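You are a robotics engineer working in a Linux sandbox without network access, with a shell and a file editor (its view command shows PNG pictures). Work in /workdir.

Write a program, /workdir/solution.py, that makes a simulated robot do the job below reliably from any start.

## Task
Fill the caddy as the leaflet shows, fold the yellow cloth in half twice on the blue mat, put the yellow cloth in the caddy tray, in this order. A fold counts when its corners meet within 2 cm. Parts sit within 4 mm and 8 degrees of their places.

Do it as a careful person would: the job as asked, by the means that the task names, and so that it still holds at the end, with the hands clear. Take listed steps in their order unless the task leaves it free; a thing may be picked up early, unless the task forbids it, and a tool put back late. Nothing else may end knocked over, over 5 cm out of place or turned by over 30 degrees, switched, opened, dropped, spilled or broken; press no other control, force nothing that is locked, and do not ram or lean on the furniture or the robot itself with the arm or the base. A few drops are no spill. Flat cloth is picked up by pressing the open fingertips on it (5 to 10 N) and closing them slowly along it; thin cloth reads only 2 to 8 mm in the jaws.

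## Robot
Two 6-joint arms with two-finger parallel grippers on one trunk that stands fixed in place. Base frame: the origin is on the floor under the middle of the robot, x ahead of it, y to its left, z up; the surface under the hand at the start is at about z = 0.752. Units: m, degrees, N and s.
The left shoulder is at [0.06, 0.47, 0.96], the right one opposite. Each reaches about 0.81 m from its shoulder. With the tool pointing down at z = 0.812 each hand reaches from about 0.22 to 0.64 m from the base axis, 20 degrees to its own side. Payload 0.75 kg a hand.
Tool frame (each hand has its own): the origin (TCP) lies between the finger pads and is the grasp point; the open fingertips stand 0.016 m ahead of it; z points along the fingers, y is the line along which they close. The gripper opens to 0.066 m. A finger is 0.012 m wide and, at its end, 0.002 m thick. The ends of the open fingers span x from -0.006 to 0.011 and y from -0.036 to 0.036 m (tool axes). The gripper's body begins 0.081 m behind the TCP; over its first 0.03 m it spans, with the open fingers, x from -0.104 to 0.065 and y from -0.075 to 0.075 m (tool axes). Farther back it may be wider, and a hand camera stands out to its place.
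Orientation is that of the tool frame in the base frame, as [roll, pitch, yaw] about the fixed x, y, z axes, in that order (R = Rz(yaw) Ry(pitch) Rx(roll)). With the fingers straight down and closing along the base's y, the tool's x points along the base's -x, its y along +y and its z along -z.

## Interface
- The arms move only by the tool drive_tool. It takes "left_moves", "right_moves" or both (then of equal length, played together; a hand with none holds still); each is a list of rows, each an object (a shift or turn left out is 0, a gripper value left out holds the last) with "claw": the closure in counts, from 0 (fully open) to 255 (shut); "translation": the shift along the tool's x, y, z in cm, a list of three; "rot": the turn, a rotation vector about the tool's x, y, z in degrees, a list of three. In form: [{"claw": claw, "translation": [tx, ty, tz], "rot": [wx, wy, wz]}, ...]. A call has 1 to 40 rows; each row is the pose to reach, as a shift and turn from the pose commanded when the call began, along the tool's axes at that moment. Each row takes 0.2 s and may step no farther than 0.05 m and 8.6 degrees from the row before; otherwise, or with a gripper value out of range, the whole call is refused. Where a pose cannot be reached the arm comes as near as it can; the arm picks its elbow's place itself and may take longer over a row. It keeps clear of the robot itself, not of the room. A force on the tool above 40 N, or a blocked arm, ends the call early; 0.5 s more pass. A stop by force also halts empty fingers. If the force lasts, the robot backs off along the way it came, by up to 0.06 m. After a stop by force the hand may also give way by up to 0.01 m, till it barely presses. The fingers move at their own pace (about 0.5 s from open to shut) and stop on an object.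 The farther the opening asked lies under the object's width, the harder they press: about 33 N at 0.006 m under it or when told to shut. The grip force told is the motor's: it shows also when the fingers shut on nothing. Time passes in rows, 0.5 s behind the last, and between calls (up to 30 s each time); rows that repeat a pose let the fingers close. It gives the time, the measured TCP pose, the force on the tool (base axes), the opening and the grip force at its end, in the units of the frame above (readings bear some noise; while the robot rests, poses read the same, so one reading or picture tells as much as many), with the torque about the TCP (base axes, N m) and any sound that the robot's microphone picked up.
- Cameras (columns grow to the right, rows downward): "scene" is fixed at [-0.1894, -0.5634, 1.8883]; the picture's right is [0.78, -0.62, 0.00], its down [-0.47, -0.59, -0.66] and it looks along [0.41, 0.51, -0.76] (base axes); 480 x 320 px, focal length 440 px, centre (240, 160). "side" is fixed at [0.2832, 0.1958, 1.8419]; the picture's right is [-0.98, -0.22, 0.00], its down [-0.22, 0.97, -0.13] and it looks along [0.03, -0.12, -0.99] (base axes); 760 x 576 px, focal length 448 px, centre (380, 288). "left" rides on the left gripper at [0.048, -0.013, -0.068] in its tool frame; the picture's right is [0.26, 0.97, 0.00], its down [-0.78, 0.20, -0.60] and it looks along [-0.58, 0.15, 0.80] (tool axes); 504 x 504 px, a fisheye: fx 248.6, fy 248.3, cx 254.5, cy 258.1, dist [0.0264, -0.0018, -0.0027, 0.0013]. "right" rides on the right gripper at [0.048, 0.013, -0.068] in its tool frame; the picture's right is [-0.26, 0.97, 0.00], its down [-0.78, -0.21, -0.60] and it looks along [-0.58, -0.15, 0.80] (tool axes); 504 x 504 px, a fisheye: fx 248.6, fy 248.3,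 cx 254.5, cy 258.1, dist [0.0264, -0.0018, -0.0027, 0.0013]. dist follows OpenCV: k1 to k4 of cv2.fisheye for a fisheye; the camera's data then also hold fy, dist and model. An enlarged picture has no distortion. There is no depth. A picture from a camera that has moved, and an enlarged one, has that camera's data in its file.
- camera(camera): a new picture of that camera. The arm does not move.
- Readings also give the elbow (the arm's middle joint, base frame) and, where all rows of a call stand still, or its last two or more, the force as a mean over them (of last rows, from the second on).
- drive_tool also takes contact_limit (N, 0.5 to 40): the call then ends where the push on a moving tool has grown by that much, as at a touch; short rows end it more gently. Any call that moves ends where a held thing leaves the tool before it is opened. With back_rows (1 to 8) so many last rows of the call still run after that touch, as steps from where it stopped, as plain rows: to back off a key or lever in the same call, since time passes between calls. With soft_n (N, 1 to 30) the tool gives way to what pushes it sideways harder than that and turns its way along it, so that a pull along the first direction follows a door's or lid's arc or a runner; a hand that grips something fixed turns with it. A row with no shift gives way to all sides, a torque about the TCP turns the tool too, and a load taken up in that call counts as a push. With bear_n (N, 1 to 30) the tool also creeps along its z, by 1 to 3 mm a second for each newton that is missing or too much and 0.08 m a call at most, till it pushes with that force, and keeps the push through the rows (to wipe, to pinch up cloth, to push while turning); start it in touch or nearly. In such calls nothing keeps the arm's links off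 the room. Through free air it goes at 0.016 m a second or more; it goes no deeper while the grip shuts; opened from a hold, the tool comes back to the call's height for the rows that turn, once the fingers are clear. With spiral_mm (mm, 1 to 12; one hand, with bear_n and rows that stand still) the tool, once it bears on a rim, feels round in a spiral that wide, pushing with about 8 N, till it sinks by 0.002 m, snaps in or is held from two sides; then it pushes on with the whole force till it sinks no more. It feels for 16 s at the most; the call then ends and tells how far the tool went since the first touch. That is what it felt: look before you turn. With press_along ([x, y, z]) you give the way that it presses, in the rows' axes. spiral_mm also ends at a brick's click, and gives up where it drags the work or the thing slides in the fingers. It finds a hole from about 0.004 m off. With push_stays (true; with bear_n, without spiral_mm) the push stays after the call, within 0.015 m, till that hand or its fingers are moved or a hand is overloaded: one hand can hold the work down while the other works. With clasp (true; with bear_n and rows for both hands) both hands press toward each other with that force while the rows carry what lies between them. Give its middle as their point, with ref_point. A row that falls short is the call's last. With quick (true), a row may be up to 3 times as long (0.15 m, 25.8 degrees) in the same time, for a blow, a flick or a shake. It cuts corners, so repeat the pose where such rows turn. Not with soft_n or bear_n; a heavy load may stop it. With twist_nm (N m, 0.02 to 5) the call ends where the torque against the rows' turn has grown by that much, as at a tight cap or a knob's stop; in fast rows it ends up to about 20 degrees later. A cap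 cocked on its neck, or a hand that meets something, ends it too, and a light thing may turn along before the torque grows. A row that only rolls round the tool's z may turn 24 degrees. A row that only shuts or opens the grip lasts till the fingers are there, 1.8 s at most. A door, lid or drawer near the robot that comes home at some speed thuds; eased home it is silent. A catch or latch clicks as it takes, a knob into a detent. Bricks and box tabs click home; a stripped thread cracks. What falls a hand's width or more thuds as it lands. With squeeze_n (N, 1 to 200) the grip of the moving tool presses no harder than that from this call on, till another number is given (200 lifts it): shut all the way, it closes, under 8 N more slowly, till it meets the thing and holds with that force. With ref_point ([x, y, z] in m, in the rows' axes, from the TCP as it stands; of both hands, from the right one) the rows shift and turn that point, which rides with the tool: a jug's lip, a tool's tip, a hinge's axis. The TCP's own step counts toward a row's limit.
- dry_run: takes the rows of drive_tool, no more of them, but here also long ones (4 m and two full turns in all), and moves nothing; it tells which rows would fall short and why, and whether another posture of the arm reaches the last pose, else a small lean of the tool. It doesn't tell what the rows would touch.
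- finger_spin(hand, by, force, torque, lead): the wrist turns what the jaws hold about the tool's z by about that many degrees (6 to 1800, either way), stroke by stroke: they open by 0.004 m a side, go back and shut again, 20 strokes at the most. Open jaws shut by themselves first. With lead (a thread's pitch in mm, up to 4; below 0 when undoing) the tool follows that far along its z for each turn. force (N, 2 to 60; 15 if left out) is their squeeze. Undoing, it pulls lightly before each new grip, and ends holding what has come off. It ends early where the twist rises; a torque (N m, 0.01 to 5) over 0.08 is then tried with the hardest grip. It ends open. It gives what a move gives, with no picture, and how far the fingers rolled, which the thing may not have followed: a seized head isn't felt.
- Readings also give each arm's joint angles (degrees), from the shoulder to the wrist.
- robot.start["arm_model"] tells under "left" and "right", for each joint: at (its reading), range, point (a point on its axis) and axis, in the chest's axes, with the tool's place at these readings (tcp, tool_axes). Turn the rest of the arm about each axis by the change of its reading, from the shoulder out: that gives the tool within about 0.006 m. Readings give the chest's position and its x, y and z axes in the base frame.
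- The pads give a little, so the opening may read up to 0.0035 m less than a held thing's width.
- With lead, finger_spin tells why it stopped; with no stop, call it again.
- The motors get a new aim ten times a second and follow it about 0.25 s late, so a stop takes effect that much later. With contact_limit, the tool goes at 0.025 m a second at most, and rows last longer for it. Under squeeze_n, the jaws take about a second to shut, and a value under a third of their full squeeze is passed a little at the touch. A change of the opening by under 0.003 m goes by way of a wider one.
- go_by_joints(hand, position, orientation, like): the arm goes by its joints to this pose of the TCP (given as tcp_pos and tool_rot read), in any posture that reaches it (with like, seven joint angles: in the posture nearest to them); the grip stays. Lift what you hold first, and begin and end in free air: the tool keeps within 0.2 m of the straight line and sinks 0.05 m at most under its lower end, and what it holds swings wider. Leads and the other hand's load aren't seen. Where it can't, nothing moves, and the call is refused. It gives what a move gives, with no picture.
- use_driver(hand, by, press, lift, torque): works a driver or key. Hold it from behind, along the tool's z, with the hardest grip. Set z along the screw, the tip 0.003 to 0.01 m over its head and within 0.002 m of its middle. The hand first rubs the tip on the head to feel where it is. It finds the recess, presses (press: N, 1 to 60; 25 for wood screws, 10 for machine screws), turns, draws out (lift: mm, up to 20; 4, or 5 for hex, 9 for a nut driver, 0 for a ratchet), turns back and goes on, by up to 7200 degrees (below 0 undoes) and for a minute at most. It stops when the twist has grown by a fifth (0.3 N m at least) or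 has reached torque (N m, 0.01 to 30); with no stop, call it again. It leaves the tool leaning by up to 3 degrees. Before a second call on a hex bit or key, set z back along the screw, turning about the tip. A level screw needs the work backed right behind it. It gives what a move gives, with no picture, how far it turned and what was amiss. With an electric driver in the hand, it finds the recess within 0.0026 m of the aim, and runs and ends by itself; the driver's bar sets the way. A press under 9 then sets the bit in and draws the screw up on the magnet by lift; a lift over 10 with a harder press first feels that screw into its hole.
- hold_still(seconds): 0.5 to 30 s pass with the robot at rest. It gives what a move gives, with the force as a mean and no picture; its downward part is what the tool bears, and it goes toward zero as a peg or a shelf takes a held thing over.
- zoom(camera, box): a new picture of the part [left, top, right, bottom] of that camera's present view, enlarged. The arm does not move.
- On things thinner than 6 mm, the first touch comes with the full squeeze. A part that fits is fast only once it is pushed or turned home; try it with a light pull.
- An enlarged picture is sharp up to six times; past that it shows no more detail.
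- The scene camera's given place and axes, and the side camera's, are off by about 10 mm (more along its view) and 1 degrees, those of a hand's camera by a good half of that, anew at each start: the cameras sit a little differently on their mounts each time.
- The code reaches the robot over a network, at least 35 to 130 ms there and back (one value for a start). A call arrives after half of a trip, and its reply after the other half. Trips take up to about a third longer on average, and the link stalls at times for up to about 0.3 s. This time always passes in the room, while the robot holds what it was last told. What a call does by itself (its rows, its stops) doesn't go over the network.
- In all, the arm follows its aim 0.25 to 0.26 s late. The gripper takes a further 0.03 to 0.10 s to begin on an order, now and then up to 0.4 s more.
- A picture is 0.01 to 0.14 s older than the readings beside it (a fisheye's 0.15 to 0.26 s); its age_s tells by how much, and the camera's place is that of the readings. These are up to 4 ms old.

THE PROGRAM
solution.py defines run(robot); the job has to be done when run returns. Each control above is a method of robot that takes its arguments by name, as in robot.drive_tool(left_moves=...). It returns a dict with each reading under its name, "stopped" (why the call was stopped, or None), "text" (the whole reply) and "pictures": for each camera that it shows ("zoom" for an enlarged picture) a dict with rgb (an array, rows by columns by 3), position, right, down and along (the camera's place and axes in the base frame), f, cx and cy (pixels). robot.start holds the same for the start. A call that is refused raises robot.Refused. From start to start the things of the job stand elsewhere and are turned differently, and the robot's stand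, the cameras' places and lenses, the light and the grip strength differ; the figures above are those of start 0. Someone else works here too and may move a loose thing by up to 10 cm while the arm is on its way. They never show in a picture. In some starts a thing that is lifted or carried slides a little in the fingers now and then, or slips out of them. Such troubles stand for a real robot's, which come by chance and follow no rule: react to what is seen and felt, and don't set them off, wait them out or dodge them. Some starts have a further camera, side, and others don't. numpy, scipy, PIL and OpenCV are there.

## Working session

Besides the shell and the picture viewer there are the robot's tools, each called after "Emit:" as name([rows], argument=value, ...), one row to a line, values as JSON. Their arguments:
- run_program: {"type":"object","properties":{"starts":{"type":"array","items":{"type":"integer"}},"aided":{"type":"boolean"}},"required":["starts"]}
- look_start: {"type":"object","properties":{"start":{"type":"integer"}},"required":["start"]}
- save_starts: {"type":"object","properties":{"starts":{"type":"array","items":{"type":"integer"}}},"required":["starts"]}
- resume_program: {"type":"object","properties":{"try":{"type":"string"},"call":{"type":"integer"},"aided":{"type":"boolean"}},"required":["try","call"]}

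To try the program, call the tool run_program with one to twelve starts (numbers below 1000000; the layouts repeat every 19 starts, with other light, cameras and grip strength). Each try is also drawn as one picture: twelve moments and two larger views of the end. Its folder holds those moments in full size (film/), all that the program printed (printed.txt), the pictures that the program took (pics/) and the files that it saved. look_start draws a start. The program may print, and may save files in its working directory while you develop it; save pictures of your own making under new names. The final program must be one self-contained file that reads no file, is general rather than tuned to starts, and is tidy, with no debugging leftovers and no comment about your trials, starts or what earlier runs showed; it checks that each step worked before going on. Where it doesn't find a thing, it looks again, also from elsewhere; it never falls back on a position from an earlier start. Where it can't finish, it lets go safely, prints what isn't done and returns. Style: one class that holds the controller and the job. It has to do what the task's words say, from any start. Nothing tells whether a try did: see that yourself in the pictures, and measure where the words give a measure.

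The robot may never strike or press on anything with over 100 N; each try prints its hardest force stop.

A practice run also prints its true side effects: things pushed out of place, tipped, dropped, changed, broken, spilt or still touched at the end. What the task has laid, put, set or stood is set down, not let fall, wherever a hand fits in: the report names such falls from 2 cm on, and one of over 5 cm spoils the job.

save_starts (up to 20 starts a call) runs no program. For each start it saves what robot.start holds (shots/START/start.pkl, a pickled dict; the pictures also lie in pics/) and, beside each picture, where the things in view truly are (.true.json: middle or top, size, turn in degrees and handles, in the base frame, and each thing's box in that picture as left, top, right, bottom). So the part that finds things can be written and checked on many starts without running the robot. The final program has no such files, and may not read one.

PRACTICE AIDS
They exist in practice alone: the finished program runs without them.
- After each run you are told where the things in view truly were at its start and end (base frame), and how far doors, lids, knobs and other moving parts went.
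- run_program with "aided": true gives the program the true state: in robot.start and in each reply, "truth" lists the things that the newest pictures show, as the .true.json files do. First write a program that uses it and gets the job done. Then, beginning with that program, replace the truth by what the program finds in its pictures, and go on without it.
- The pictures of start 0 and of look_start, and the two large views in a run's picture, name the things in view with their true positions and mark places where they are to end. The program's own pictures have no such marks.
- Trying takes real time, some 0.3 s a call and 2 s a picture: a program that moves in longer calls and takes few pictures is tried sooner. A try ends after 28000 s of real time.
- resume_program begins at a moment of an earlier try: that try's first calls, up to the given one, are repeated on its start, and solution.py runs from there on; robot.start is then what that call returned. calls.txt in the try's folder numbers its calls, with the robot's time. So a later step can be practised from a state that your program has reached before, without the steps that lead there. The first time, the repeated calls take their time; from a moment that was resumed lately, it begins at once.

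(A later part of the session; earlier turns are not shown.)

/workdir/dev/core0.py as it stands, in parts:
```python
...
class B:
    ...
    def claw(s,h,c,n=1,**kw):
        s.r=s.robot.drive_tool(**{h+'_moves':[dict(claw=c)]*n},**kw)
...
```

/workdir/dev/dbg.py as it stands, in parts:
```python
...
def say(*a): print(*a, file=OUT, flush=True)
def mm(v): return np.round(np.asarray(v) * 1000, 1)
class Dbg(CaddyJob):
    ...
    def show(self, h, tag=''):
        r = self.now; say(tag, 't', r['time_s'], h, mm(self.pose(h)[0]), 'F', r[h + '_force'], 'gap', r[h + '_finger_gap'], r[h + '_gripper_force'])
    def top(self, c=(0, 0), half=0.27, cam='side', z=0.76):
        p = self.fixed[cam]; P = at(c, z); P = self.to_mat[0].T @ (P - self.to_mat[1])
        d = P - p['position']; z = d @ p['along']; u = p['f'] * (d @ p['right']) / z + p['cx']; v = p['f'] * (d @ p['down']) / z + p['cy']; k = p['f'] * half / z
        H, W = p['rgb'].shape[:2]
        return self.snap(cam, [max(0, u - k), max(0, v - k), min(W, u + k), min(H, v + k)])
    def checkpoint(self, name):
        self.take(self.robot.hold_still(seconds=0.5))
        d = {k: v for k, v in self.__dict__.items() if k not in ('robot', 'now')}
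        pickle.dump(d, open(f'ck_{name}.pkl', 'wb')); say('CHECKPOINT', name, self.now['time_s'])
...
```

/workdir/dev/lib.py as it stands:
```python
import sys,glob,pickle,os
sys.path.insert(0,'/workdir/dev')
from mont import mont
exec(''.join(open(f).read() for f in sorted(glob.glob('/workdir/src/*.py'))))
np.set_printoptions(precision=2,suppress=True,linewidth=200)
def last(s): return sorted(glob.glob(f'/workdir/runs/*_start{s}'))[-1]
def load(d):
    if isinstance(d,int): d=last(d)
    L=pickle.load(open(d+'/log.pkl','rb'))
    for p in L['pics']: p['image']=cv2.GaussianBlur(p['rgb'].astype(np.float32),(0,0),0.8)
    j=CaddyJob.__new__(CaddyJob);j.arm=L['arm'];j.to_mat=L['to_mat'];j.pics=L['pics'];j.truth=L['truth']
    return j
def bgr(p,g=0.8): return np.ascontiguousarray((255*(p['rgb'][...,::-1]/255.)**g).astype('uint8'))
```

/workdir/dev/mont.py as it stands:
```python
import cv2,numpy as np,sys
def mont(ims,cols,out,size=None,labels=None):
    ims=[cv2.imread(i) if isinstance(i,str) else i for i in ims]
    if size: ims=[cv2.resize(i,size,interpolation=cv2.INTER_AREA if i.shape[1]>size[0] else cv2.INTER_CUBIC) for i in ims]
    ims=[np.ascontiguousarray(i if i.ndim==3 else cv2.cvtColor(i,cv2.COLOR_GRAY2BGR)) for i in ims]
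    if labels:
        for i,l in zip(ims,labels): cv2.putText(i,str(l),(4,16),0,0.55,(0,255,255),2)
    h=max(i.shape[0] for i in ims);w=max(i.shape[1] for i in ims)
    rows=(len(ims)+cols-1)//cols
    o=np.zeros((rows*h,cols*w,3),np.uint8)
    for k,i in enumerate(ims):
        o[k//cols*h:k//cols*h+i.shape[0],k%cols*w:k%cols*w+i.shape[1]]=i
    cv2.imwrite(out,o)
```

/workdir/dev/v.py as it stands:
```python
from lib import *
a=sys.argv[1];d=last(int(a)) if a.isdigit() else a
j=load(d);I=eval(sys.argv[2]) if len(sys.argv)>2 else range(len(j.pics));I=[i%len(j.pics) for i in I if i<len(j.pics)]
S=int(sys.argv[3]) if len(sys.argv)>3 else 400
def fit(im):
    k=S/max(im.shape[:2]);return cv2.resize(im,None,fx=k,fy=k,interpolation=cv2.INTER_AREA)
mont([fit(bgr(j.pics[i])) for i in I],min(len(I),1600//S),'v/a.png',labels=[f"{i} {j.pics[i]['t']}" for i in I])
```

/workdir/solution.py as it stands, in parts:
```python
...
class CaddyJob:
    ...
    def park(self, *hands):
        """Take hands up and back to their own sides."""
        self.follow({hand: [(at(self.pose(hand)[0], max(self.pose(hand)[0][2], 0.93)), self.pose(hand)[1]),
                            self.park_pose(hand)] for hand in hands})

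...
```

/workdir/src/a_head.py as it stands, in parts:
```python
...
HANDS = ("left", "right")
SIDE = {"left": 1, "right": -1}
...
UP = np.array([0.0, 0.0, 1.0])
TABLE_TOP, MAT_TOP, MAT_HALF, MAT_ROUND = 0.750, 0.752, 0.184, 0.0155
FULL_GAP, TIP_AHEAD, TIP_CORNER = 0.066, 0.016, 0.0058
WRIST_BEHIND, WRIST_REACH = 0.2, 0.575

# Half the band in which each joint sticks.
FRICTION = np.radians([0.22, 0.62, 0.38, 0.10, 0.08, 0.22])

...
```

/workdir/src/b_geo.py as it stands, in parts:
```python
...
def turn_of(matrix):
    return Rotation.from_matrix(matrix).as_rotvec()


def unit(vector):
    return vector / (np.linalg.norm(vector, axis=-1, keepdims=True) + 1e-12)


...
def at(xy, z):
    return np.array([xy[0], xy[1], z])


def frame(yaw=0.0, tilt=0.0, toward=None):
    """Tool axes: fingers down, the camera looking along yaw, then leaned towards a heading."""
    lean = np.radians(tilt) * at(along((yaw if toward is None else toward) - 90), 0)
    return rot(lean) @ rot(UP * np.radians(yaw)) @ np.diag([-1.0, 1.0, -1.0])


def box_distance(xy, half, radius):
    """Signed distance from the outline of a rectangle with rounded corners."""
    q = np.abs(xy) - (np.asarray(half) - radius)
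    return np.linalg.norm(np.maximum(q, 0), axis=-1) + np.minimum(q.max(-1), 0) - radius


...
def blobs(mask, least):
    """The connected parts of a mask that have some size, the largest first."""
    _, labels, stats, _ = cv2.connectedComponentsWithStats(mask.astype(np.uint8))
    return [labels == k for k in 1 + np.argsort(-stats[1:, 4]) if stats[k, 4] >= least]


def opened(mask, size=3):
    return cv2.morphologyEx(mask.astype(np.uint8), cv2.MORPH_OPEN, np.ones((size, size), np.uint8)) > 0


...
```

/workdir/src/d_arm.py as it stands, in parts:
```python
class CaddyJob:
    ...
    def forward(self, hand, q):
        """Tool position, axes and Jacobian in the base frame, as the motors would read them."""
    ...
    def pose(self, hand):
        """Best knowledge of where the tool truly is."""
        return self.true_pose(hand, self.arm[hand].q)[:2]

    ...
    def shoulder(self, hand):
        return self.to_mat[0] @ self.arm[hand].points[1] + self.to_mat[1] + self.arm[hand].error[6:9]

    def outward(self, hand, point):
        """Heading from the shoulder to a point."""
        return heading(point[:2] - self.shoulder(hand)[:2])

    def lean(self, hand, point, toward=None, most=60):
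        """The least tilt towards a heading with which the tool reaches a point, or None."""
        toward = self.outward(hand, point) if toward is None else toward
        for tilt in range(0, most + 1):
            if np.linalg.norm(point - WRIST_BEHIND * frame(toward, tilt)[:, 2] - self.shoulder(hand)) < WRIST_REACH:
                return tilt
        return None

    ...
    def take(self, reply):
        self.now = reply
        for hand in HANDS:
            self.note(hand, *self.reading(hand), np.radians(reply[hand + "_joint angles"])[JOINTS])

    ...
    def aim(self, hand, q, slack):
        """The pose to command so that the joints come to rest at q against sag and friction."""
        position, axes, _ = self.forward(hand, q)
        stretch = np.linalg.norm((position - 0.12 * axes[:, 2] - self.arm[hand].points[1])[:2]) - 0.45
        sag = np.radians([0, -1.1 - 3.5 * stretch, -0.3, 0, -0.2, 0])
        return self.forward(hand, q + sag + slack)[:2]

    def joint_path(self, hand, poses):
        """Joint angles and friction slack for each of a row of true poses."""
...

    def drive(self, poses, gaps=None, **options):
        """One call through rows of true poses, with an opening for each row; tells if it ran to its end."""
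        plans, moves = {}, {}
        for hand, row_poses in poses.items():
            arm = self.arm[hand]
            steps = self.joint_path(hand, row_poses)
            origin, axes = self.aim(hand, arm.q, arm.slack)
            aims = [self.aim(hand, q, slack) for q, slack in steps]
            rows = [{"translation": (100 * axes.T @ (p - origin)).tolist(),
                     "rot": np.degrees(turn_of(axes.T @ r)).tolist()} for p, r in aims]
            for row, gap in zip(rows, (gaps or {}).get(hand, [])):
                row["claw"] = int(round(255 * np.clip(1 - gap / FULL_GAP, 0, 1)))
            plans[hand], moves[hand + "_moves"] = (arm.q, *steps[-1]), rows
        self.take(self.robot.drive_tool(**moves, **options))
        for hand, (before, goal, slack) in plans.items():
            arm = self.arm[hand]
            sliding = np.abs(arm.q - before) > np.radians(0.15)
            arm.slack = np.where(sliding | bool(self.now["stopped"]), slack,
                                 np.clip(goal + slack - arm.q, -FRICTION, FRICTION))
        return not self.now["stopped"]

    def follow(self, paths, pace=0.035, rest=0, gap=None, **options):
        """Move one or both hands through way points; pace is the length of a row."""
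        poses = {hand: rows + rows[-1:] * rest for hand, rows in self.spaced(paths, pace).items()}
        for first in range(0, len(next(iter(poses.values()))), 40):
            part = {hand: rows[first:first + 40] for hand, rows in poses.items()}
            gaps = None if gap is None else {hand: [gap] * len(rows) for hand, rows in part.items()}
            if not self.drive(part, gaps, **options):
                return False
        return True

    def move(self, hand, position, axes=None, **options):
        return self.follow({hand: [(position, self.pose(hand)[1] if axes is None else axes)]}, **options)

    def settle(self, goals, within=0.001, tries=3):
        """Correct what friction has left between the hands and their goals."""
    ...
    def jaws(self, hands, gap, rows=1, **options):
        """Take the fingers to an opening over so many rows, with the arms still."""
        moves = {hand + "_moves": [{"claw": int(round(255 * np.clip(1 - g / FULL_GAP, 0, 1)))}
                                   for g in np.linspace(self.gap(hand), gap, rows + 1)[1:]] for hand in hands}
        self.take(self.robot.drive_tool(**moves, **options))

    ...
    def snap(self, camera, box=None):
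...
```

```bash
cd /workdir && python3 - <<'E'
import re
s=open('src/d_arm.py').read()
old=s[s.index('    def drive(self'):s.index('    def follow(self')]
new='''    def drive(self, poses, gaps=None, pushes=None, **options):
        """One call through rows of true poses, openings and downward pushes; tells if it ran to its end."""
        plans, moves = {}, {}
        for hand, row_poses in poses.items():
            arm = self.arm[hand]
            steps = self.joint_path(hand, row_poses)
            if pushes is not None:
                steps = [(q, slack - push * self.forward(hand, q)[2][2] / STIFFNESS)
                         for (q, slack), push in zip(steps, pushes)]
            origin, axes = self.aim(hand, arm.q, arm.slack)
            aims = [self.aim(hand, q, slack) for q, slack in steps]
            rows = [{"translation": (100 * axes.T @ (p - origin)).tolist(),
                     "rot": np.degrees(turn_of(axes.T @ r)).tolist()} for p, r in aims]
            for row, gap in zip(rows, [] if gaps is None else gaps):
                row["claw"] = claw(gap)
            plans[hand], moves[hand + "_moves"] = (arm.q, *steps[-1]), rows
        self.take(self.robot.drive_tool(**moves, **options))
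        for hand, (before, goal, slack) in plans.items():
            arm = self.arm[hand]
            sliding = np.abs(arm.q - before) > np.radians(0.15)
            if self.now["stopped"]:
                arm.slack = np.clip(slack, -FRICTION, FRICTION)
            elif pushes is not None:
                arm.slack = goal + slack - arm.q
            else:
                arm.slack = np.where(sliding, slack, np.clip(goal + slack - arm.q, -FRICTION, FRICTION))
        return not self.now["stopped"]

'''
s=s.replace(old,new)
s=s.replace('''            gaps = None if gap is None else {hand: [gap] * len(rows) for hand, rows in part.items()}
            if not self.drive(part, gaps, **options):''','''            if not self.drive(part, None if gap is None else [gap] * 40, **options):''')
s=s.replace('''[{"claw": int(round(255 * np.clip(1 - g / FULL_GAP, 0, 1)))}
                                   for g in np.linspace(self.gap(hand), gap, rows + 1)[1:]] for hand in hands}''','''[{"claw": claw(g)} for g in np.linspace(self.gap(hand), gap, rows + 1)[1:]]
                 for hand in hands}''')
open('src/d_arm.py','w').write(s)
s=open('src/a_head.py').read()
s=s.replace('''# Half the band in which each joint sticks.
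''','''# Stiffness of each joint in N m per radian, and half the band in which it sticks.
STIFFNESS = np.array([43, 265, 227, 10.4, 37, 10.4])
''')
open('src/a_head.py','w').write(s)
s=open('src/b_geo.py').read()
s=s.replace('''def box_distance(''','''def claw(gap):
    return int(round(255 * np.clip(1 - gap / FULL_GAP, 0, 1)))


def box_distance(''',1)
open('src/b_geo.py','w').write(s)
E
cat > dev/cl.py <<'E'
def cl(j,c=(0.0,0.03),half=0.25,tag=''):
    j.top(c,half)
    c=j.truth['yellow cloth'];C=np.array(c['own_corners'])-j.origin()
    say('cloth',tag,'pic',len(j.pics)-1,mm(C).round().astype(int).tolist(),'sides',mm(np.linalg.norm(C-np.roll(C,-1,0),axis=1)).round(),c['lies_open'],c['top_z']);return C
def grip_frame(j,h,xy,yaw=None,extra=0,z=MAT_TOP):
    if yaw is None: yaw=j.outward(h,xy)
    tilt=j.lean(h,at(xy,z+TIP_AHEAD),yaw);return frame(yaw,tilt+extra)
def tipat(xy,z,R): return (at(xy,z)-R[:,2]*TIP_AHEAD,R)
def tip(j,h):
    p,R=j.pose(h);return p+R[:,2]*TIP_AHEAD
def pinch(j,G,gap=0.03,z=MAT_TOP,force=7,rows=8):
    """G: hand -> (xy,R)"""
    j.follow({h:[(at(j.pose(h)[0],max(j.pose(h)[0][2],0.87)),j.pose(h)[1]),tipat(xy,z+.09,R),tipat(xy,z+.015,R)] for h,(xy,R) in G.items()},gap=gap,rest=1)
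    j.settle({h:tipat(xy,z+.015,R) for h,(xy,R) in G.items()},0.002)
    zs=[.011,.007,.004,.002,.002,.002];F=[0,0,0,force/2,force,force]
    j.drive({h:[tipat(xy,z+d,R) for d in zs] for h,(xy,R) in G.items()},None,F)
    for h,(xy,R) in G.items(): say('  press',h,'tip-goal',mm(tip(j,h)-at(xy,z)),'F',j.now[h+'_force'],'tilt',np.degrees(np.arccos(-R[2,2])).round())
    j.jaws(list(G),0,rows=rows);j.jaws(list(G),0,rows=1)
    for h,(xy,R) in G.items(): say('  shut',h,'tip-goal',mm(tip(j,h)-at(xy,z)),'F',j.now[h+'_force'],'gap',j.gap(h))
def inside(C,k,d=0.02):
    c=C[k,:2];return c+unit(unit(C[(k+1)%4,:2]-c)+unit(C[k-1,:2]-c))*d
def release(j,hands,gap=0.03,up=0.06,back=(0,0)):
    j.jaws(hands,gap,2);j.follow({h:[(j.pose(h)[0]+at(back,up),j.pose(h)[1])] for h in hands},pace=0.02)
E
cat > dev/build.sh <<'E'
#!/bin/bash
# usage: build.sh experiment.py ...
cd /workdir; cat $(ls src/*.py | grep -v z_run) dev/dbg.py "$@" > solution.py; python3 -m py_compile solution.py
E
cat > dev/e7.py <<'E'
CK='/workdir/runs/009_start3/ck_ready.pkl'
def experiment(j):
    L,Rr='left','right'
    C=cl(j,(0.05,0.1),0.33)
    g=inside(C,2);R=grip_frame(j,L,g);pinch(j,{L:(g,R)},z=TABLE_TOP)
    e=np.array([0.0,-0.11]);R2=grip_frame(j,L,e)
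    j.follow({L:[tipat(g,0.80,R),tipat((0.08,0.05),0.80,grip_frame(j,L,np.array((0.08,0.05)),extra=5)),tipat(e,0.765,R2)]},rest=1);j.show(L)
    release(j,[L]);j.park(L);C=cl(j)
    j.checkpoint('dragged')
E
dev/build.sh dev/cl.py dev/e7.py
```

```text
(no output)
```

Emit:
resume_program(try="009_start3", call=18, aided=true)

```text
start 3: the program ran to its end; ended at 54 s after 11 calls; force stops 0; side effects: none; picture: runs/010_start3/film.png
truly, at the start (base frame, m): screen mist bottle middle [0.319, 0.275, 0.806], turned 108.0 degrees; dusting brush middle [0.279, 0.461, 0.796], turned -12.0 degrees; swab box middle [0.307, 0.341, 0.79], turned 126.0 degrees; lens pen middle [0.364, 0.424, 0.796], turned -70.0 degrees; dropper bottle middle [0.374, 0.321, 0.793], turned -69.0 degrees; yellow cloth middle [0.585, 0.385, 0.767], its own corners [[0.476, 0.425, 0.757], [0.505, 0.346, 0.751], [0.647, 0.308, 0.751], [0.627, 0.471, 0.769]], 32% lying open; blue mat top [0.47, 0.04, 0.752], turned -90.0 degrees; caddy tray top [0.405, -0.27, 0.754], turned -90.0 degrees; cleaning caddy middle [0.433, -0.27, 0.767], turned -90.0 degrees
truly, at the end (base frame, m): screen mist bottle middle [0.319, 0.275, 0.806], turned 108.0 degrees; dusting brush middle [0.279, 0.461, 0.796], turned -12.0 degrees; swab box middle [0.307, 0.341, 0.79], turned 126.0 degrees; lens pen middle [0.364, 0.424, 0.796], turned -70.0 degrees; dropper bottle middle [0.374, 0.321, 0.793], turned -69.0 degrees; yellow cloth middle [0.505, 0.07, 0.761], its own corners [[0.504, 0.224, 0.765], [0.447, 0.195, 0.759], [0.535, -0.073, 0.753], [0.638, 0.026, 0.753]], 50% lying open; blue mat top [0.47, 0.04, 0.752], turned -90.0 degrees; caddy tray top [0.405, -0.27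, 0.754], turned -90.0 degrees; cleaning caddy middle [0.433, -0.27, 0.767], turned -90.0 degrees
```

```bash
cd /workdir && cat runs/010_start3/out.txt; tail -3 runs/010_start3/calls.txt; python3 dev/v.py 3 "[-1]" 600
```

```text
cloth  pic 0 [[6, 385, 757], [35, 306, 751], [177, 268, 751], [157, 431, 769]] sides [ 84. 147. 165. 158.] 0.32 0.812
  press left tip-goal [-0.9 -0.4  2.8] F [-2.9, -0.2, 10.3] tilt 4.0
  shut left tip-goal [-0.8  0.7  2.6] F [-1.4, -0.3, 9.9] gap 0.0024
 t 45.5 left [  -4.1 -101.8  779.8] F [-4.2, 5.9, 1.2] gap 0.0023 7.9
cloth  pic 1 [[34, 184, 765], [-23, 155, 759], [65, -113, 753], [168, -14, 753]] sides [ 64. 282. 143. 239.] 0.5 0.784
CHECKPOINT dragged 54.3
27 53.0 s drive_tool
28 53.2 s zoom
29 54.3 s hold_still
```

View /workdir/v/a.png

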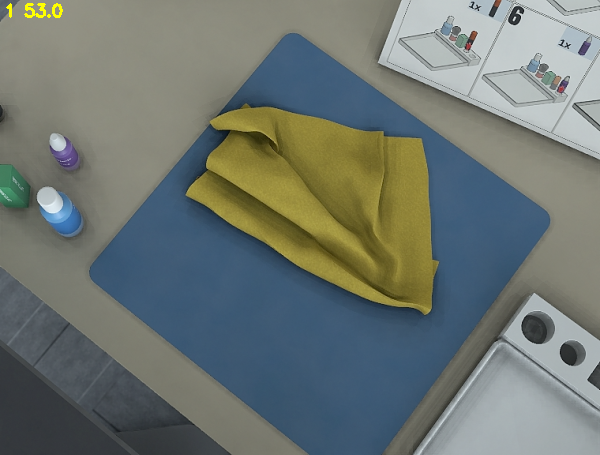

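```bash
cd /workdir && cat >> dev/cl.py <<'E'
def lean_frame(j,h,tip_pt,yaw,least=0):
    """yaw about own axis, tilt outward as needed"""
    o=j.outward(h,tip_pt)
    for t in range(least,85):
        R=frame(yaw,t,o)
        if np.linalg.norm(tip_pt-(WRIST_BEHIND+TIP_AHEAD)*R[:,2]-j.shoulder(h))<WRIST_REACH: return (tip_pt-R[:,2]*TIP_AHEAD,R)
    raise RuntimeError('far')
def both(j,way,least=0,yaw=30,**o):
    """way: list of (x,halfwidth,z[,least])"""
    return j.follow({h:[lean_frame(j,h,np.array([w[0],SIDE[h]*w[1],w[2]]),-SIDE[h]*yaw,w[3] if len(w)>3 else least) for w in way] for h in HANDS},**o)
def span(j): return mm(np.linalg.norm(tip(j,'left')-tip(j,'right')))
E
cat > dev/e8.py <<'E'
CK='/workdir/runs/010_start3/ck_dragged.pkl'
def experiment(j):
    L,Rr='left','right'
    C=cl(j)
    gl,gr=inside(C,1,.018),inside(C,2,.018)
    gl=C[1,:2]+unit(np.array([0.3,-1]))*0.015; gr=C[2,:2]+unit(np.array([-0.2,1]))*0.015
    pinch(j,{L:(gl,grip_frame(j,L,gl)),Rr:(gr,grip_frame(j,Rr,gr))},gap=0.025)
    both(j,[(0.02,0.12,0.85,25),(0.03,0.11,1.08,40)],rest=3);say('span',span(j),j.gap(L),j.gap(Rr));j.top((0,0),0.3,'scene',.92);cl(j)
    for w in (0.13,0.14,0.15,0.16):
        both(j,[(0.03,w,1.08,40)],rest=2);say('span',2000*w,span(j),j.now['left_force'],j.now['right_force'])
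    j.top((0,0),0.3,'scene',.92);cl(j)
    both(j,[(0.15,0.143,1.07,50)],rest=4);j.top((0.1,0),0.3,'scene',.92);cl(j)
    both(j,[(0.1,0.143,1.02,50),(-0.06,0.143,0.84,40),(-0.165,0.143,0.762,30)],rest=2,pace=0.025);say('span',span(j),j.gap(L),j.gap(Rr));j.top((0,0),0.25,'scene',.78)
    release(j,HANDS,back=(-0.02,0));j.park(*HANDS);cl(j)
    j.checkpoint('laid')
E
dev/build.sh dev/cl.py dev/e8.py
```

```text
(no output)
```

Emit:
resume_program(try="010_start3", call=29, aided=true)

```text
start 3: the program ran to its end; ended at 99 s after 26 calls; force stops 0; side effects: none; picture: runs/011_start3/film.png
truly, at the start (base frame, m): screen mist bottle middle [0.319, 0.275, 0.806], turned 108.0 degrees; dusting brush middle [0.279, 0.461, 0.796], turned -12.0 degrees; swab box middle [0.307, 0.341, 0.79], turned 126.0 degrees; lens pen middle [0.364, 0.424, 0.796], turned -70.0 degrees; dropper bottle middle [0.374, 0.321, 0.793], turned -69.0 degrees; yellow cloth middle [0.585, 0.385, 0.767], its own corners [[0.476, 0.425, 0.757], [0.505, 0.346, 0.751], [0.647, 0.308, 0.751], [0.627, 0.471, 0.769]], 32% lying open; blue mat top [0.47, 0.04, 0.752], turned -90.0 degrees; caddy tray top [0.405, -0.27, 0.754], turned -90.0 degrees; cleaning caddy middle [0.433, -0.27, 0.767], turned -90.0 degrees
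truly, at the end (base frame, m): screen mist bottle middle [0.319, 0.275, 0.806], turned 108.0 degrees; dusting brush middle [0.279, 0.461, 0.796], turned -12.0 degrees; swab box middle [0.307, 0.341, 0.79], turned 126.0 degrees; lens pen middle [0.364, 0.424, 0.796], turned -70.0 degrees; dropper bottle middle [0.374, 0.321, 0.793], turned -69.0 degrees; yellow cloth middle [0.526, -0.076, 0.764], its own corners [[0.642, -0.143, 0.753], [0.648, -0.053, 0.753], [0.415, -0.131, 0.753], [0.397, -0.125, 0.755]], 31% lying open; blue mat top [0.47, 0.04, 0.752], turned -90.0 degrees; caddy tray top [0.405, -0.27, 0.754], turned -90.0 degrees; cleaning caddy middle [0.433, -0.27, 0.767], turned -90.0 degrees
```

```bash
cd /workdir && d=$(ls -d runs/*_start3|tail -1); echo $d; cat $d/out.txt; tail -1 $d/calls.txt; python3 dev/v.py 3 "range(1,12)" 400
```

```text
runs/011_start3
cloth  pic 0 [[34, 184, 765], [-23, 155, 759], [65, -113, 753], [168, -14, 753]] sides [ 64. 282. 143. 239.] 0.5 0.784
  press left tip-goal [1.  0.1 3.4] F [0.9, 0.2, 11.3] tilt 0.0
  press right tip-goal [ 1.  -0.7  4.5] F [2.0, 1.7, 7.4] tilt 15.0
   stopped 70.2 stopped in row 7 (left hand): the held thing left the tool; the commanded pose is now the 
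  shut left tip-goal [ 1.  -0.3  2.5] F [0.0, -0.8, 2.6] gap 0.0
  shut right tip-goal [-1.9  2.3  5.2] F [2.0, 1.7, 1.1] gap 0.0035
span 226.7 0.0 0.0017
cloth  pic 2 [[38, -151, 791], [28, -75, 771], [64, -136, 953], [45, -138, 996]] sides [ 79. 195.  47. 206.] 0.13 1.105
span 260.0 259.6 [4.0, -2.7, 1.8] [4.4, 3.7, 1.7]
span 280.0 280.1 [4.1, -3.8, 0.5] [4.2, 4.2, 0.8]
span 300.0 298.1 [2.4, -3.7, 1.3] [4.3, 2.6, 1.0]
span 320.0 320.6 [2.7, -2.4, 1.8] [4.4, 3.3, 1.4]
cloth  pic 4 [[43, -191, 775], [45, -119, 755], [68, -192, 938], [47, -188, 981]] sides [ 75. 198.  48. 206.] 0.13 1.089
cloth  pic 6 [[178, -172, 775], [189, -98, 756], [189, -182, 934], [164, -176, 979]] sides [ 77. 197.  52. 204.] 0.13 1.088
span 282.7 0.0 0.0017
cloth  pic 8 [[172, -183, 753], [178, -93, 753], [-55, -171, 753], [-73, -165, 755]] sides [ 90. 246.  19. 246.] 0.31 0.801
CHECKPOINT laid 99.0
55 99.0 s hold_still
```

View /workdir/v/a.png

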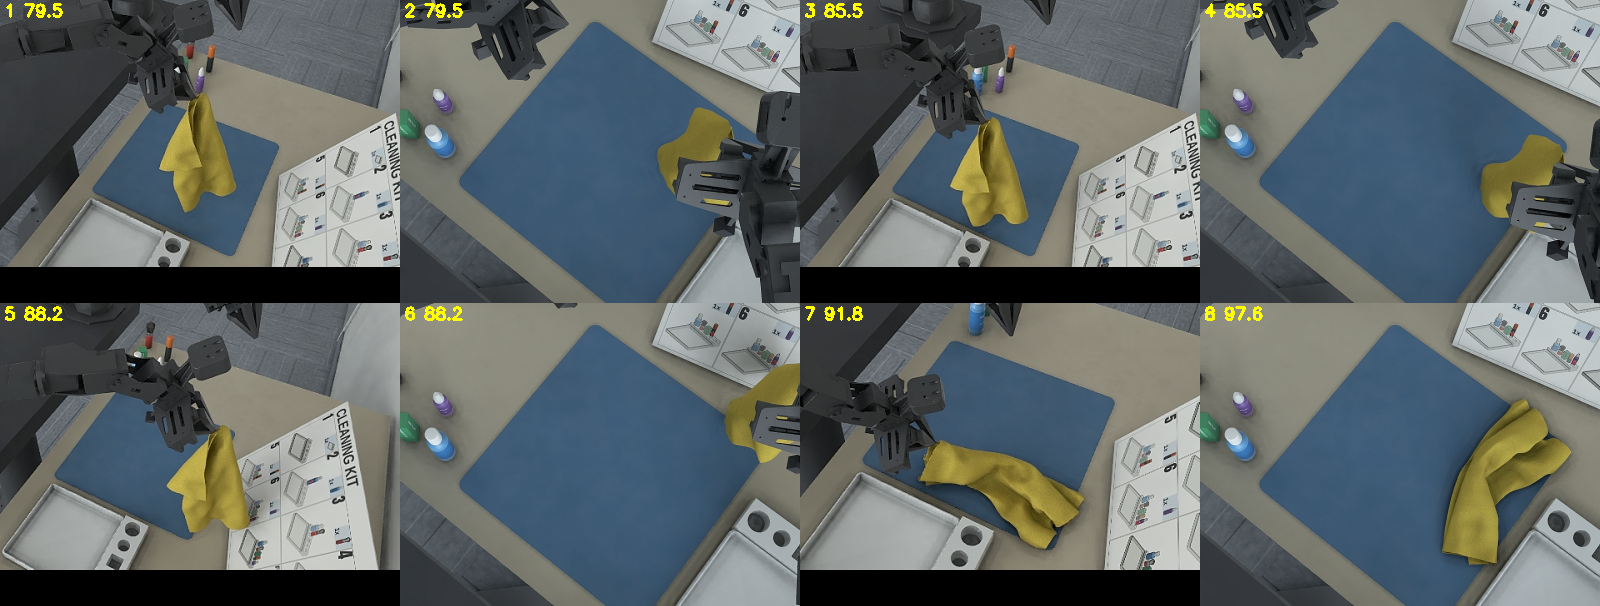

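```bash
cd /workdir && cat > dev/e9.py <<'E'
CK='/workdir/runs/010_start3/ck_dragged.pkl'
def pinch2(j,h,xy,R,gap=0.03,z=MAT_TOP,force=7,rows=8):
    G={h:(xy,R)}
    j.follow({h:[(at(j.pose(h)[0],max(j.pose(h)[0][2],0.87)),j.pose(h)[1]),tipat(xy,z+.09,R),tipat(xy,z+.03,R)] for h,(xy,R) in G.items()},gap=gap,rest=1)
    j.settle({h:tipat(xy,z+.03,R) for h,(xy,R) in G.items()},0.002);B=[120,90,390,360];j.snap(h,B)
    zs=[.022,.015,.011,.007,.004,.002,.002,.002];F=[0,0,0,0,0,force/2,force,force]
    j.drive({h:[tipat(xy,z+d,R) for d in zs] for h,(xy,R) in G.items()},None,F);j.snap(h,B)
    say('  press',h,'tip-goal',mm(tip(j,h)-at(xy,z)),'F',j.now[h+'_force'],'tilt',np.degrees(np.arccos(-R[2,2])).round())
    for g in (gap*.6,gap*.3,0):
        j.jaws([h],g,rows=rows//3+1);j.snap(h,B);say('  shut',h,'tip-goal',mm(tip(j,h)-at(xy,z)),'F',j.now[h+'_force'],'gap',j.gap(h),j.now[h+'_gripper_force'])
    j.move(h,j.pose(h)[0]+UP*.03,rest=1);j.snap(h,B);j.show(h)
def experiment(j):
    L,Rr='left','right'
    C=cl(j)
    gl=C[1,:2]+unit(np.array([0.3,-1]))*0.015
    pinch2(j,L,gl,grip_frame(j,L,gl),gap=0.025);cl(j)
E
dev/build.sh dev/cl.py dev/e9.py
```

```text
(no output)
```

Emit:
resume_program(try="010_start3", call=29, aided=true)

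```text
start 3: the program ran to its end; ended at 74 s after 15 calls; force stops 0; side effects: none; picture: runs/012_start3/film.png
truly, at the start (base frame, m): screen mist bottle middle [0.319, 0.275, 0.806], turned 108.0 degrees; dusting brush middle [0.279, 0.461, 0.796], turned -12.0 degrees; swab box middle [0.307, 0.341, 0.79], turned 126.0 degrees; lens pen middle [0.364, 0.424, 0.796], turned -70.0 degrees; dropper bottle middle [0.374, 0.321, 0.793], turned -69.0 degrees; yellow cloth middle [0.585, 0.385, 0.767], its own corners [[0.476, 0.425, 0.757], [0.505, 0.346, 0.751], [0.647, 0.308, 0.751], [0.627, 0.471, 0.769]], 32% lying open; blue mat top [0.47, 0.04, 0.752], turned -90.0 degrees; caddy tray top [0.405, -0.27, 0.754], turned -90.0 degrees; cleaning caddy middle [0.433, -0.27, 0.767], turned -90.0 degrees
truly, at the end (base frame, m): screen mist bottle middle [0.319, 0.275, 0.806], turned 108.0 degrees; dusting brush middle [0.279, 0.461, 0.796], turned -12.0 degrees; swab box middle [0.307, 0.341, 0.79], turned 126.0 degrees; lens pen middle [0.364, 0.424, 0.796], turned -70.0 degrees; dropper bottle middle [0.374, 0.321, 0.793], turned -69.0 degrees; yellow cloth middle [0.502, 0.073, 0.76], its own corners [[0.507, 0.227, 0.761], [0.448, 0.196, 0.756], [0.531, -0.071, 0.753], [0.638, 0.025, 0.753]], 51% lying open; blue mat top [0.47, 0.04, 0.752], turned -90.0 degrees; caddy tray top [0.405, -0.27, 0.754], turned -90.0 degrees; cleaning caddy middle [0.433, -0.27, 0.767], turned -90.0 degrees; leaflet middle [0.82, -0.065, 0.883], turned -77.0 degrees
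```

```bash
cd /workdir && d=$(ls -d runs/*_start3|tail -1); echo $d; cat $d/out.txt; tail -1 $d/calls.txt; python3 dev/v.py 3 "range(0,12)" 400
```

```text
runs/012_start3
cloth  pic 0 [[34, 184, 765], [-23, 155, 759], [65, -113, 753], [168, -14, 753]] sides [ 64. 282. 143. 239.] 0.5 0.784
  press left tip-goal [ 1.4 -0.6  3.1] F [0.1, -1.5, 11.8] tilt 0.0
   stopped 63.6 stopped in row 3 (left hand): the held thing left the tool; the commanded pose is now the 
  shut left tip-goal [1.3 0.2 2.8] F [0.4, 0.4, 4.6] gap 0.0149 1.6
  shut left tip-goal [2.2 0.  3.5] F [0.9, -1.3, 1.2] gap 0.0075 0.0
  shut left tip-goal [ 1.8 -0.6  3.4] F [-1.0, 0.5, 1.3] gap 0.0 22.6
 t 73.8 left [-10.2 135.7 814.3] F [1.1, -1.1, -1.7] gap 0.0 22.6
cloth  pic 7 [[37, 187, 761], [-22, 156, 756], [61, -111, 753], [168, -15, 753]] sides [ 67. 280. 144. 241.] 0.51 0.787
44 74.1 s zoom
```

View /workdir/v/a.png

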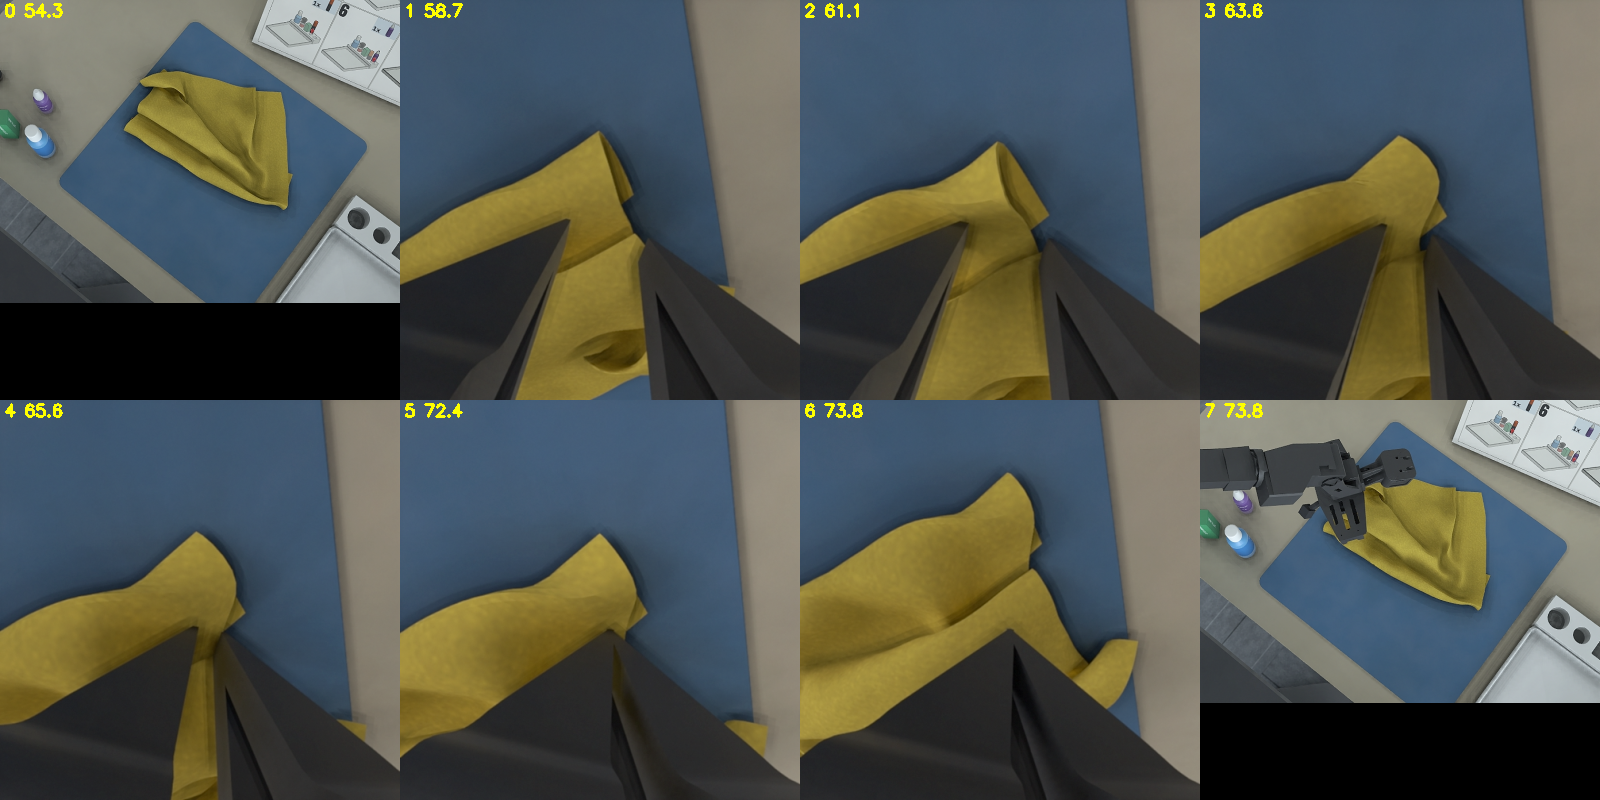

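```bash
cd /workdir && python3 - <<'E'
s=open('dev/cl.py').read()
a=s.index('def pinch(');b=s.index('def inside(')
s=s[:a]+'''def pinch(j,h,xy,R,gap=0.035,z=MAT_TOP,force=7,rows=8,bear=True,pics=False):
    B=[120,90,390,360]
    p=j.pose(h)[0];up=[(at(p,max(p[2],0.87)),j.pose(h)[1])] if np.linalg.norm(p[:2]-xy)>0.05 else []
    j.follow({h:up+[tipat(xy,z+.09,R),tipat(xy,z+.025,R)]},gap=gap,rest=1)
    j.settle({h:tipat(xy,z+.025,R)},0.002)
    if pics: j.snap(h,B)
    zs=[.018,.011,.007,.004,.002,.002,.002];F=[0,0,0,0,force/2,force,force]
    j.drive({h:[tipat(xy,z+d,R) for d in zs]},None,F)
    say('  press',h,j.now['time_s'],'tip-goal',mm(tip(j,h)-at(xy,z)),'F',j.now[h+'_force'],'tilt',np.degrees(np.arccos(-R[2,2])).round())
    if bear: j.jaws([h],0,rows=rows,bear_n=force,press_along=(-R[2]).tolist())
    else: j.drive({h:[tipat(xy,z+.002,R)]*rows},np.linspace(gap,0,rows+1)[1:],[force+0.3*(k%2) for k in range(rows)])
    say('  shut',h,j.now['time_s'],'tip-goal',mm(tip(j,h)-at(xy,z)),'F',j.now[h+'_force'],'gap',j.gap(h),j.now[h+'_gripper_force'])
    if pics: j.snap(h,B)
    j.follow({h:[tipat(xy,z+.02,R)]},pace=0.01,gap=0);say('  up',j.now['time_s'],mm(tip(j,h)-at(xy,z)),'gap',j.gap(h),j.now[h+'_gripper_force'])
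    if pics: j.snap(h,B)
'''+s[b:]
s+='''
def go(j,h,pts,yaw=None,least=0,**o):
    return j.follow({h:[lean_frame(j,h,np.array(p,float),j.outward(h,np.array(p)) if yaw is None else yaw,least) for p in pts]},**o)
'''
open('dev/cl.py','w').write(s)
E
cat > dev/e10.py <<'E'
CK='/workdir/runs/009_start3/ck_ready.pkl'
def experiment(j):
    L,Rr='left','right'
    C=cl(j,(0.05,0.1),0.33)
    g=C[:,:2].mean(0);pinch(j,L,g,grip_frame(j,L,g),gap=0.05,z=TABLE_TOP)
    go(j,L,[(*g,1.0),(0.03,0.1,1.15),(-0.03,-0.11,1.15)],rest=3);j.show(L);j.top((0,0),0.3,'scene',.95);C=cl(j)
    k=np.argmin(C[:,2]);ln=1.15-C[k,2];say('lowest',k,ln)
    go(j,L,[(-0.03,-0.11,0.76+ln),(-0.03,-0.13+ln*0.5,0.76+ln*0.5),(-0.03,-0.10+ln,0.765)],rest=1,pace=0.025);j.show(L)
    release(j,[L]);j.park(L);C=cl(j)
    j.checkpoint('trail1')
E
dev/build.sh dev/cl.py dev/e10.py
cat > dev/o.sh <<'E'
#!/bin/bash
# o.sh start range size
cd /workdir; d=$(ls -d runs/*_start$1|tail -1); echo $d; cat $d/out.txt; tail -1 $d/calls.txt; python3 dev/v.py $1 "${2:-range(40)}" ${3:-400}
E
chmod +x dev/o.sh
```

```text
(no output)
```

Emit:
resume_program(try="009_start3", call=18, aided=true)

```text
start 3: the program ran to its end; ended at 59 s after 17 calls; force stops 0; side effects: none; picture: runs/013_start3/film.png
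truly, at the start (base frame, m): screen mist bottle middle [0.319, 0.275, 0.806], turned 108.0 degrees; dusting brush middle [0.279, 0.461, 0.796], turned -12.0 degrees; swab box middle [0.307, 0.341, 0.79], turned 126.0 degrees; lens pen middle [0.364, 0.424, 0.796], turned -70.0 degrees; dropper bottle middle [0.374, 0.321, 0.793], turned -69.0 degrees; yellow cloth middle [0.585, 0.385, 0.767], its own corners [[0.476, 0.425, 0.757], [0.505, 0.346, 0.751], [0.647, 0.308, 0.751], [0.627, 0.471, 0.769]], 32% lying open; blue mat top [0.47, 0.04, 0.752], turned -90.0 degrees; caddy tray top [0.405, -0.27, 0.754], turned -90.0 degrees; cleaning caddy middle [0.433, -0.27, 0.767], turned -90.0 degrees
truly, at the end (base frame, m): screen mist bottle middle [0.319, 0.275, 0.806], turned 108.0 degrees; dusting brush middle [0.279, 0.461, 0.796], turned -12.0 degrees; swab box middle [0.307, 0.341, 0.79], turned 126.0 degrees; lens pen middle [0.364, 0.424, 0.796], turned -70.0 degrees; dropper bottle middle [0.374, 0.321, 0.793], turned -69.0 degrees; yellow cloth middle [0.435, 0.049, 0.771], its own corners [[0.388, 0.155, 0.753], [0.407, 0.004, 0.753], [0.436, -0.063, 0.753], [0.439, -0.049, 0.753]], 25% lying open; blue mat top [0.47, 0.04, 0.752], turned -90.0 degrees; caddy tray top [0.405, -0.27, 0.754], turned -90.0 degrees; cleaning caddy middle [0.433, -0.27, 0.767], turned -90.0 degrees
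```

```bash
cd /workdir && dev/o.sh 3
```

```text
runs/013_start3
cloth  pic 0 [[6, 385, 757], [35, 306, 751], [177, 268, 751], [157, 431, 769]] sides [ 84. 147. 165. 158.] 0.32 0.812
  press left 36.5 tip-goal [-2.3  0.1  1.2] F [-0.1, 0.7, 10.4] tilt 0.0
  shut left 39.2 tip-goal [-3.5  0.8  1.4] F [0.3, -1.5, 8.1] gap 0.0044 18.3
  up 40.4 [-1.1 -1.8 20.3] gap 0.004 17.6
 t 46.3 left [ -40.4  -98.3 1159.8] F [-3.8, 5.1, -2.4] gap 0.0037 29.1
cloth  pic 2 [[-47, -42, 1072], [-53, -148, 1065], [-25, -191, 989], [-38, -146, 997]] sides [106.  92.  48. 128.] 0.13 1.178
lowest 2 0.16099999999999992
 t 51.6 left [-28.6  56.5 782. ] F [3.9, -4.2, 0.1] gap 0.0041 28.9
cloth  pic 3 [[-82, 115, 753], [-63, -36, 753], [-34, -103, 753], [-31, -89, 753]] sides [152.  73.  14. 210.] 0.25 0.805
CHECKPOINT trail1 59.0
35 59.0 s hold_still
```

View /workdir/v/a.png

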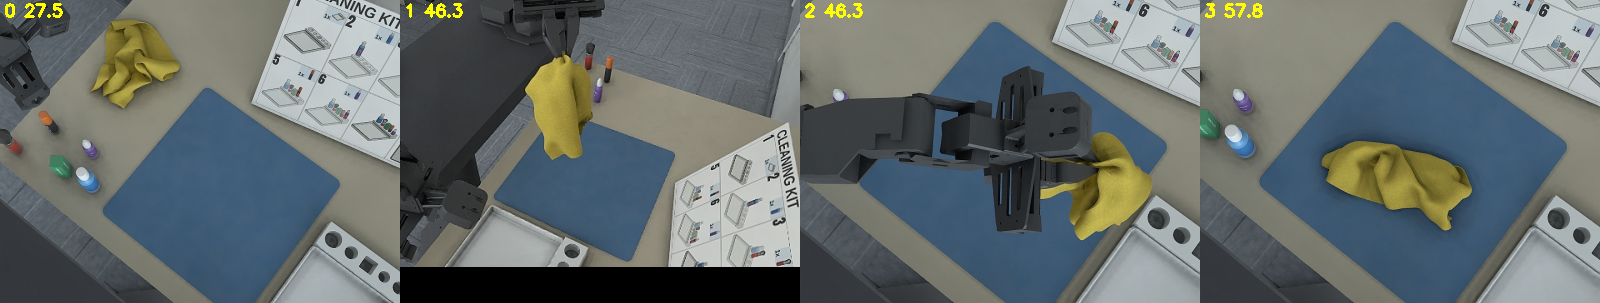

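```bash
cd /workdir && cat > dev/a7.py <<'E'
from lib import *
import json
def cloth_mask(image):
    r,g,b=np.moveaxis(image,-1,0)
    return opened((b<0.56*g)&(g>0.68*r)&(g<1.1*r)&(g>25))
ims=[];lab=[]
for s in list(range(30))+[1000,1001,1002,1003,54321,54322]:
    S=pickle.load(open(f'shots/{s}/start.pkl','rb'))
    row=[]
    for cam in('scene','side','left'):
        p=S['pictures'][cam];im=cv2.GaussianBlur(p['rgb'].astype(np.float32),(0,0),0.8);m=cloth_mask(im)
        B=blobs(m,5)
        if not B: row.append(None);continue
        c=np.median(im[B[0]],0);ring=(cv2.dilate(B[0].astype('uint8'),np.ones((15,15)))>0)&~(cv2.dilate(B[0].astype('uint8'),np.ones((9,9)))>0);t=np.median(im[ring],0)
        row.append(f"{cam} n{len(B)} {B[0].sum()}/{m.sum()} b/g {c[2]/c[1]:.2f} g/r {c[1]/c[0]:.2f} | tab {t[2]/t[1]:.2f} {t[1]/t[0]:.2f}")
        if cam=='left' and s<19:
            v=bgr(p);v[(cv2.morphologyEx(m.astype('uint8'),cv2.MORPH_GRADIENT,np.ones((2,2)))>0)]=(0,0,255)
            ys,xs=np.nonzero(B[0]);cx,cy=int(xs.mean()),int(ys.mean());v=cv2.getRectSubPix(v,(200,200),(cx,cy));ims.append(v);lab.append(str(s))
    if s%3==0:print(s,row)
mont(ims,6,'v/a.png',260,lab)
E
python3 dev/a7.py
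```

```text
0 ['scene n1 1082/1082 b/g 0.38 g/r 0.85 | tab 0.86 0.91', 'side n1 5505/5505 b/g 0.37 g/r 0.85 | tab 0.89 0.93', 'left n1 4788/4788 b/g 0.34 g/r 0.83 | tab 0.85 0.92']
3 ['scene n1 1310/1310 b/g 0.34 g/r 0.87 | tab 0.86 0.96', 'side n1 6683/6683 b/g 0.34 g/r 0.89 | tab 0.87 0.99', 'left n1 4583/4583 b/g 0.32 g/r 0.82 | tab 0.88 0.94']
6 ['scene n1 2103/2103 b/g 0.32 g/r 0.82 | tab 0.83 0.92', 'side n1 5557/5557 b/g 0.31 g/r 0.79 | tab 0.79 0.87', 'left n1 3781/3781 b/g 0.32 g/r 0.80 | tab 0.76 0.96']
9 ['scene n1 1350/1350 b/g 0.33 g/r 0.85 | tab 0.81 0.95', 'side n1 7101/7101 b/g 0.33 g/r 0.86 | tab 0.81 0.94', 'left n1 2494/2494 b/g 0.33 g/r 0.86 | tab 0.78 0.92']
12 ['scene n1 5047/5047 b/g 0.32 g/r 0.81 | tab 0.83 0.90', 'side n1 7577/7577 b/g 0.34 g/r 0.85 | tab 0.83 0.94', 'left n1 5542/5542 b/g 0.34 g/r 0.85 | tab 0.82 0.94']
15 ['scene n1 4184/4184 b/g 0.31 g/r 0.81 | tab 0.84 0.91', 'side n1 7177/7177 b/g 0.32 g/r 0.82 | tab 0.82 0.92', 'left n1 6735/6735 b/g 0.33 g/r 0.84 | tab 0.85 0.93']
18 ['scene n1 875/875 b/g 0.31 g/r 0.77 | tab 0.82 0.86', 'side n3 8609/8731 b/g 0.35 g/r 0.94 | tab 0.86 1.03', 'left n1 8400/8400 b/g 0.35 g/r 0.81 | tab 0.82 0.89']
21 ['scene n1 1251/1251 b/g 0.41 g/r 0.89 | tab 0.91 0.96', 'side n1 7237/7237 b/g 0.38 g/r 0.91 | tab 0.88 0.99', 'left n1 6817/6817 b/g 0.36 g/r 0.86 | tab 0.86 0.94']
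24 ['scene n1 4028/4028 b/g 0.30 g/r 0.81 | tab 0.80 0.90', 'side n1 5698/5698 b/g 0.33 g/r 0.88 | tab 0.82 0.98', 'left n1 5252/5252 b/g 0.35 g/r 0.87 | tab 0.81 0.95']
27 ['scene n2 437/544 b/g 0.36 g/r 0.86 | tab 0.88 0.94', 'side n1 7909/7909 b/g 0.33 g/r 0.85 | tab 0.83 0.93', 'left n1 7154/7154 b/g 0.30 g/r 0.78 | tab 0.79 0.86']
1002 ['scene n1 1853/1853 b/g 0.35 g/r 0.84 | tab 0.84 0.93', 'side n1 7921/7921 b/g 0.34 g/r 0.87 | tab 0.84 0.96', 'left n2 7242/7414 b/g 0.32 g/r 0.84 | tab 0.79 0.86']
54321 ['scene n1 1036/1036 b/g 0.37 g/r 0.85 | tab 0.81 0.92', 'side n1 7095/7095 b/g 0.34 g/r 0.86 | tab 0.85 0.92', 'left n1 5252/5252 b/g 0.36 g/r 0.88 | tab 0.85 0.95']Traceback (most recent call last):
  File "/workdir/dev/a7.py", line 20, in <module>
    mont(ims,6,'v/a.png',260,lab)
    ~~~~^^^^^^^^^^^^^^^^^^^^^^^^^
  File "/workdir/dev/mont.py", line 4, in mont
    if size: ims=[cv2.resize(i,size,interpolation=cv2.INTER_AREA if i.shape[1]>size[0] else cv2.INTER_CUBIC) for i in ims]
                                                                               ~~~~^^^
TypeError: 'int' object is not subscriptable
```

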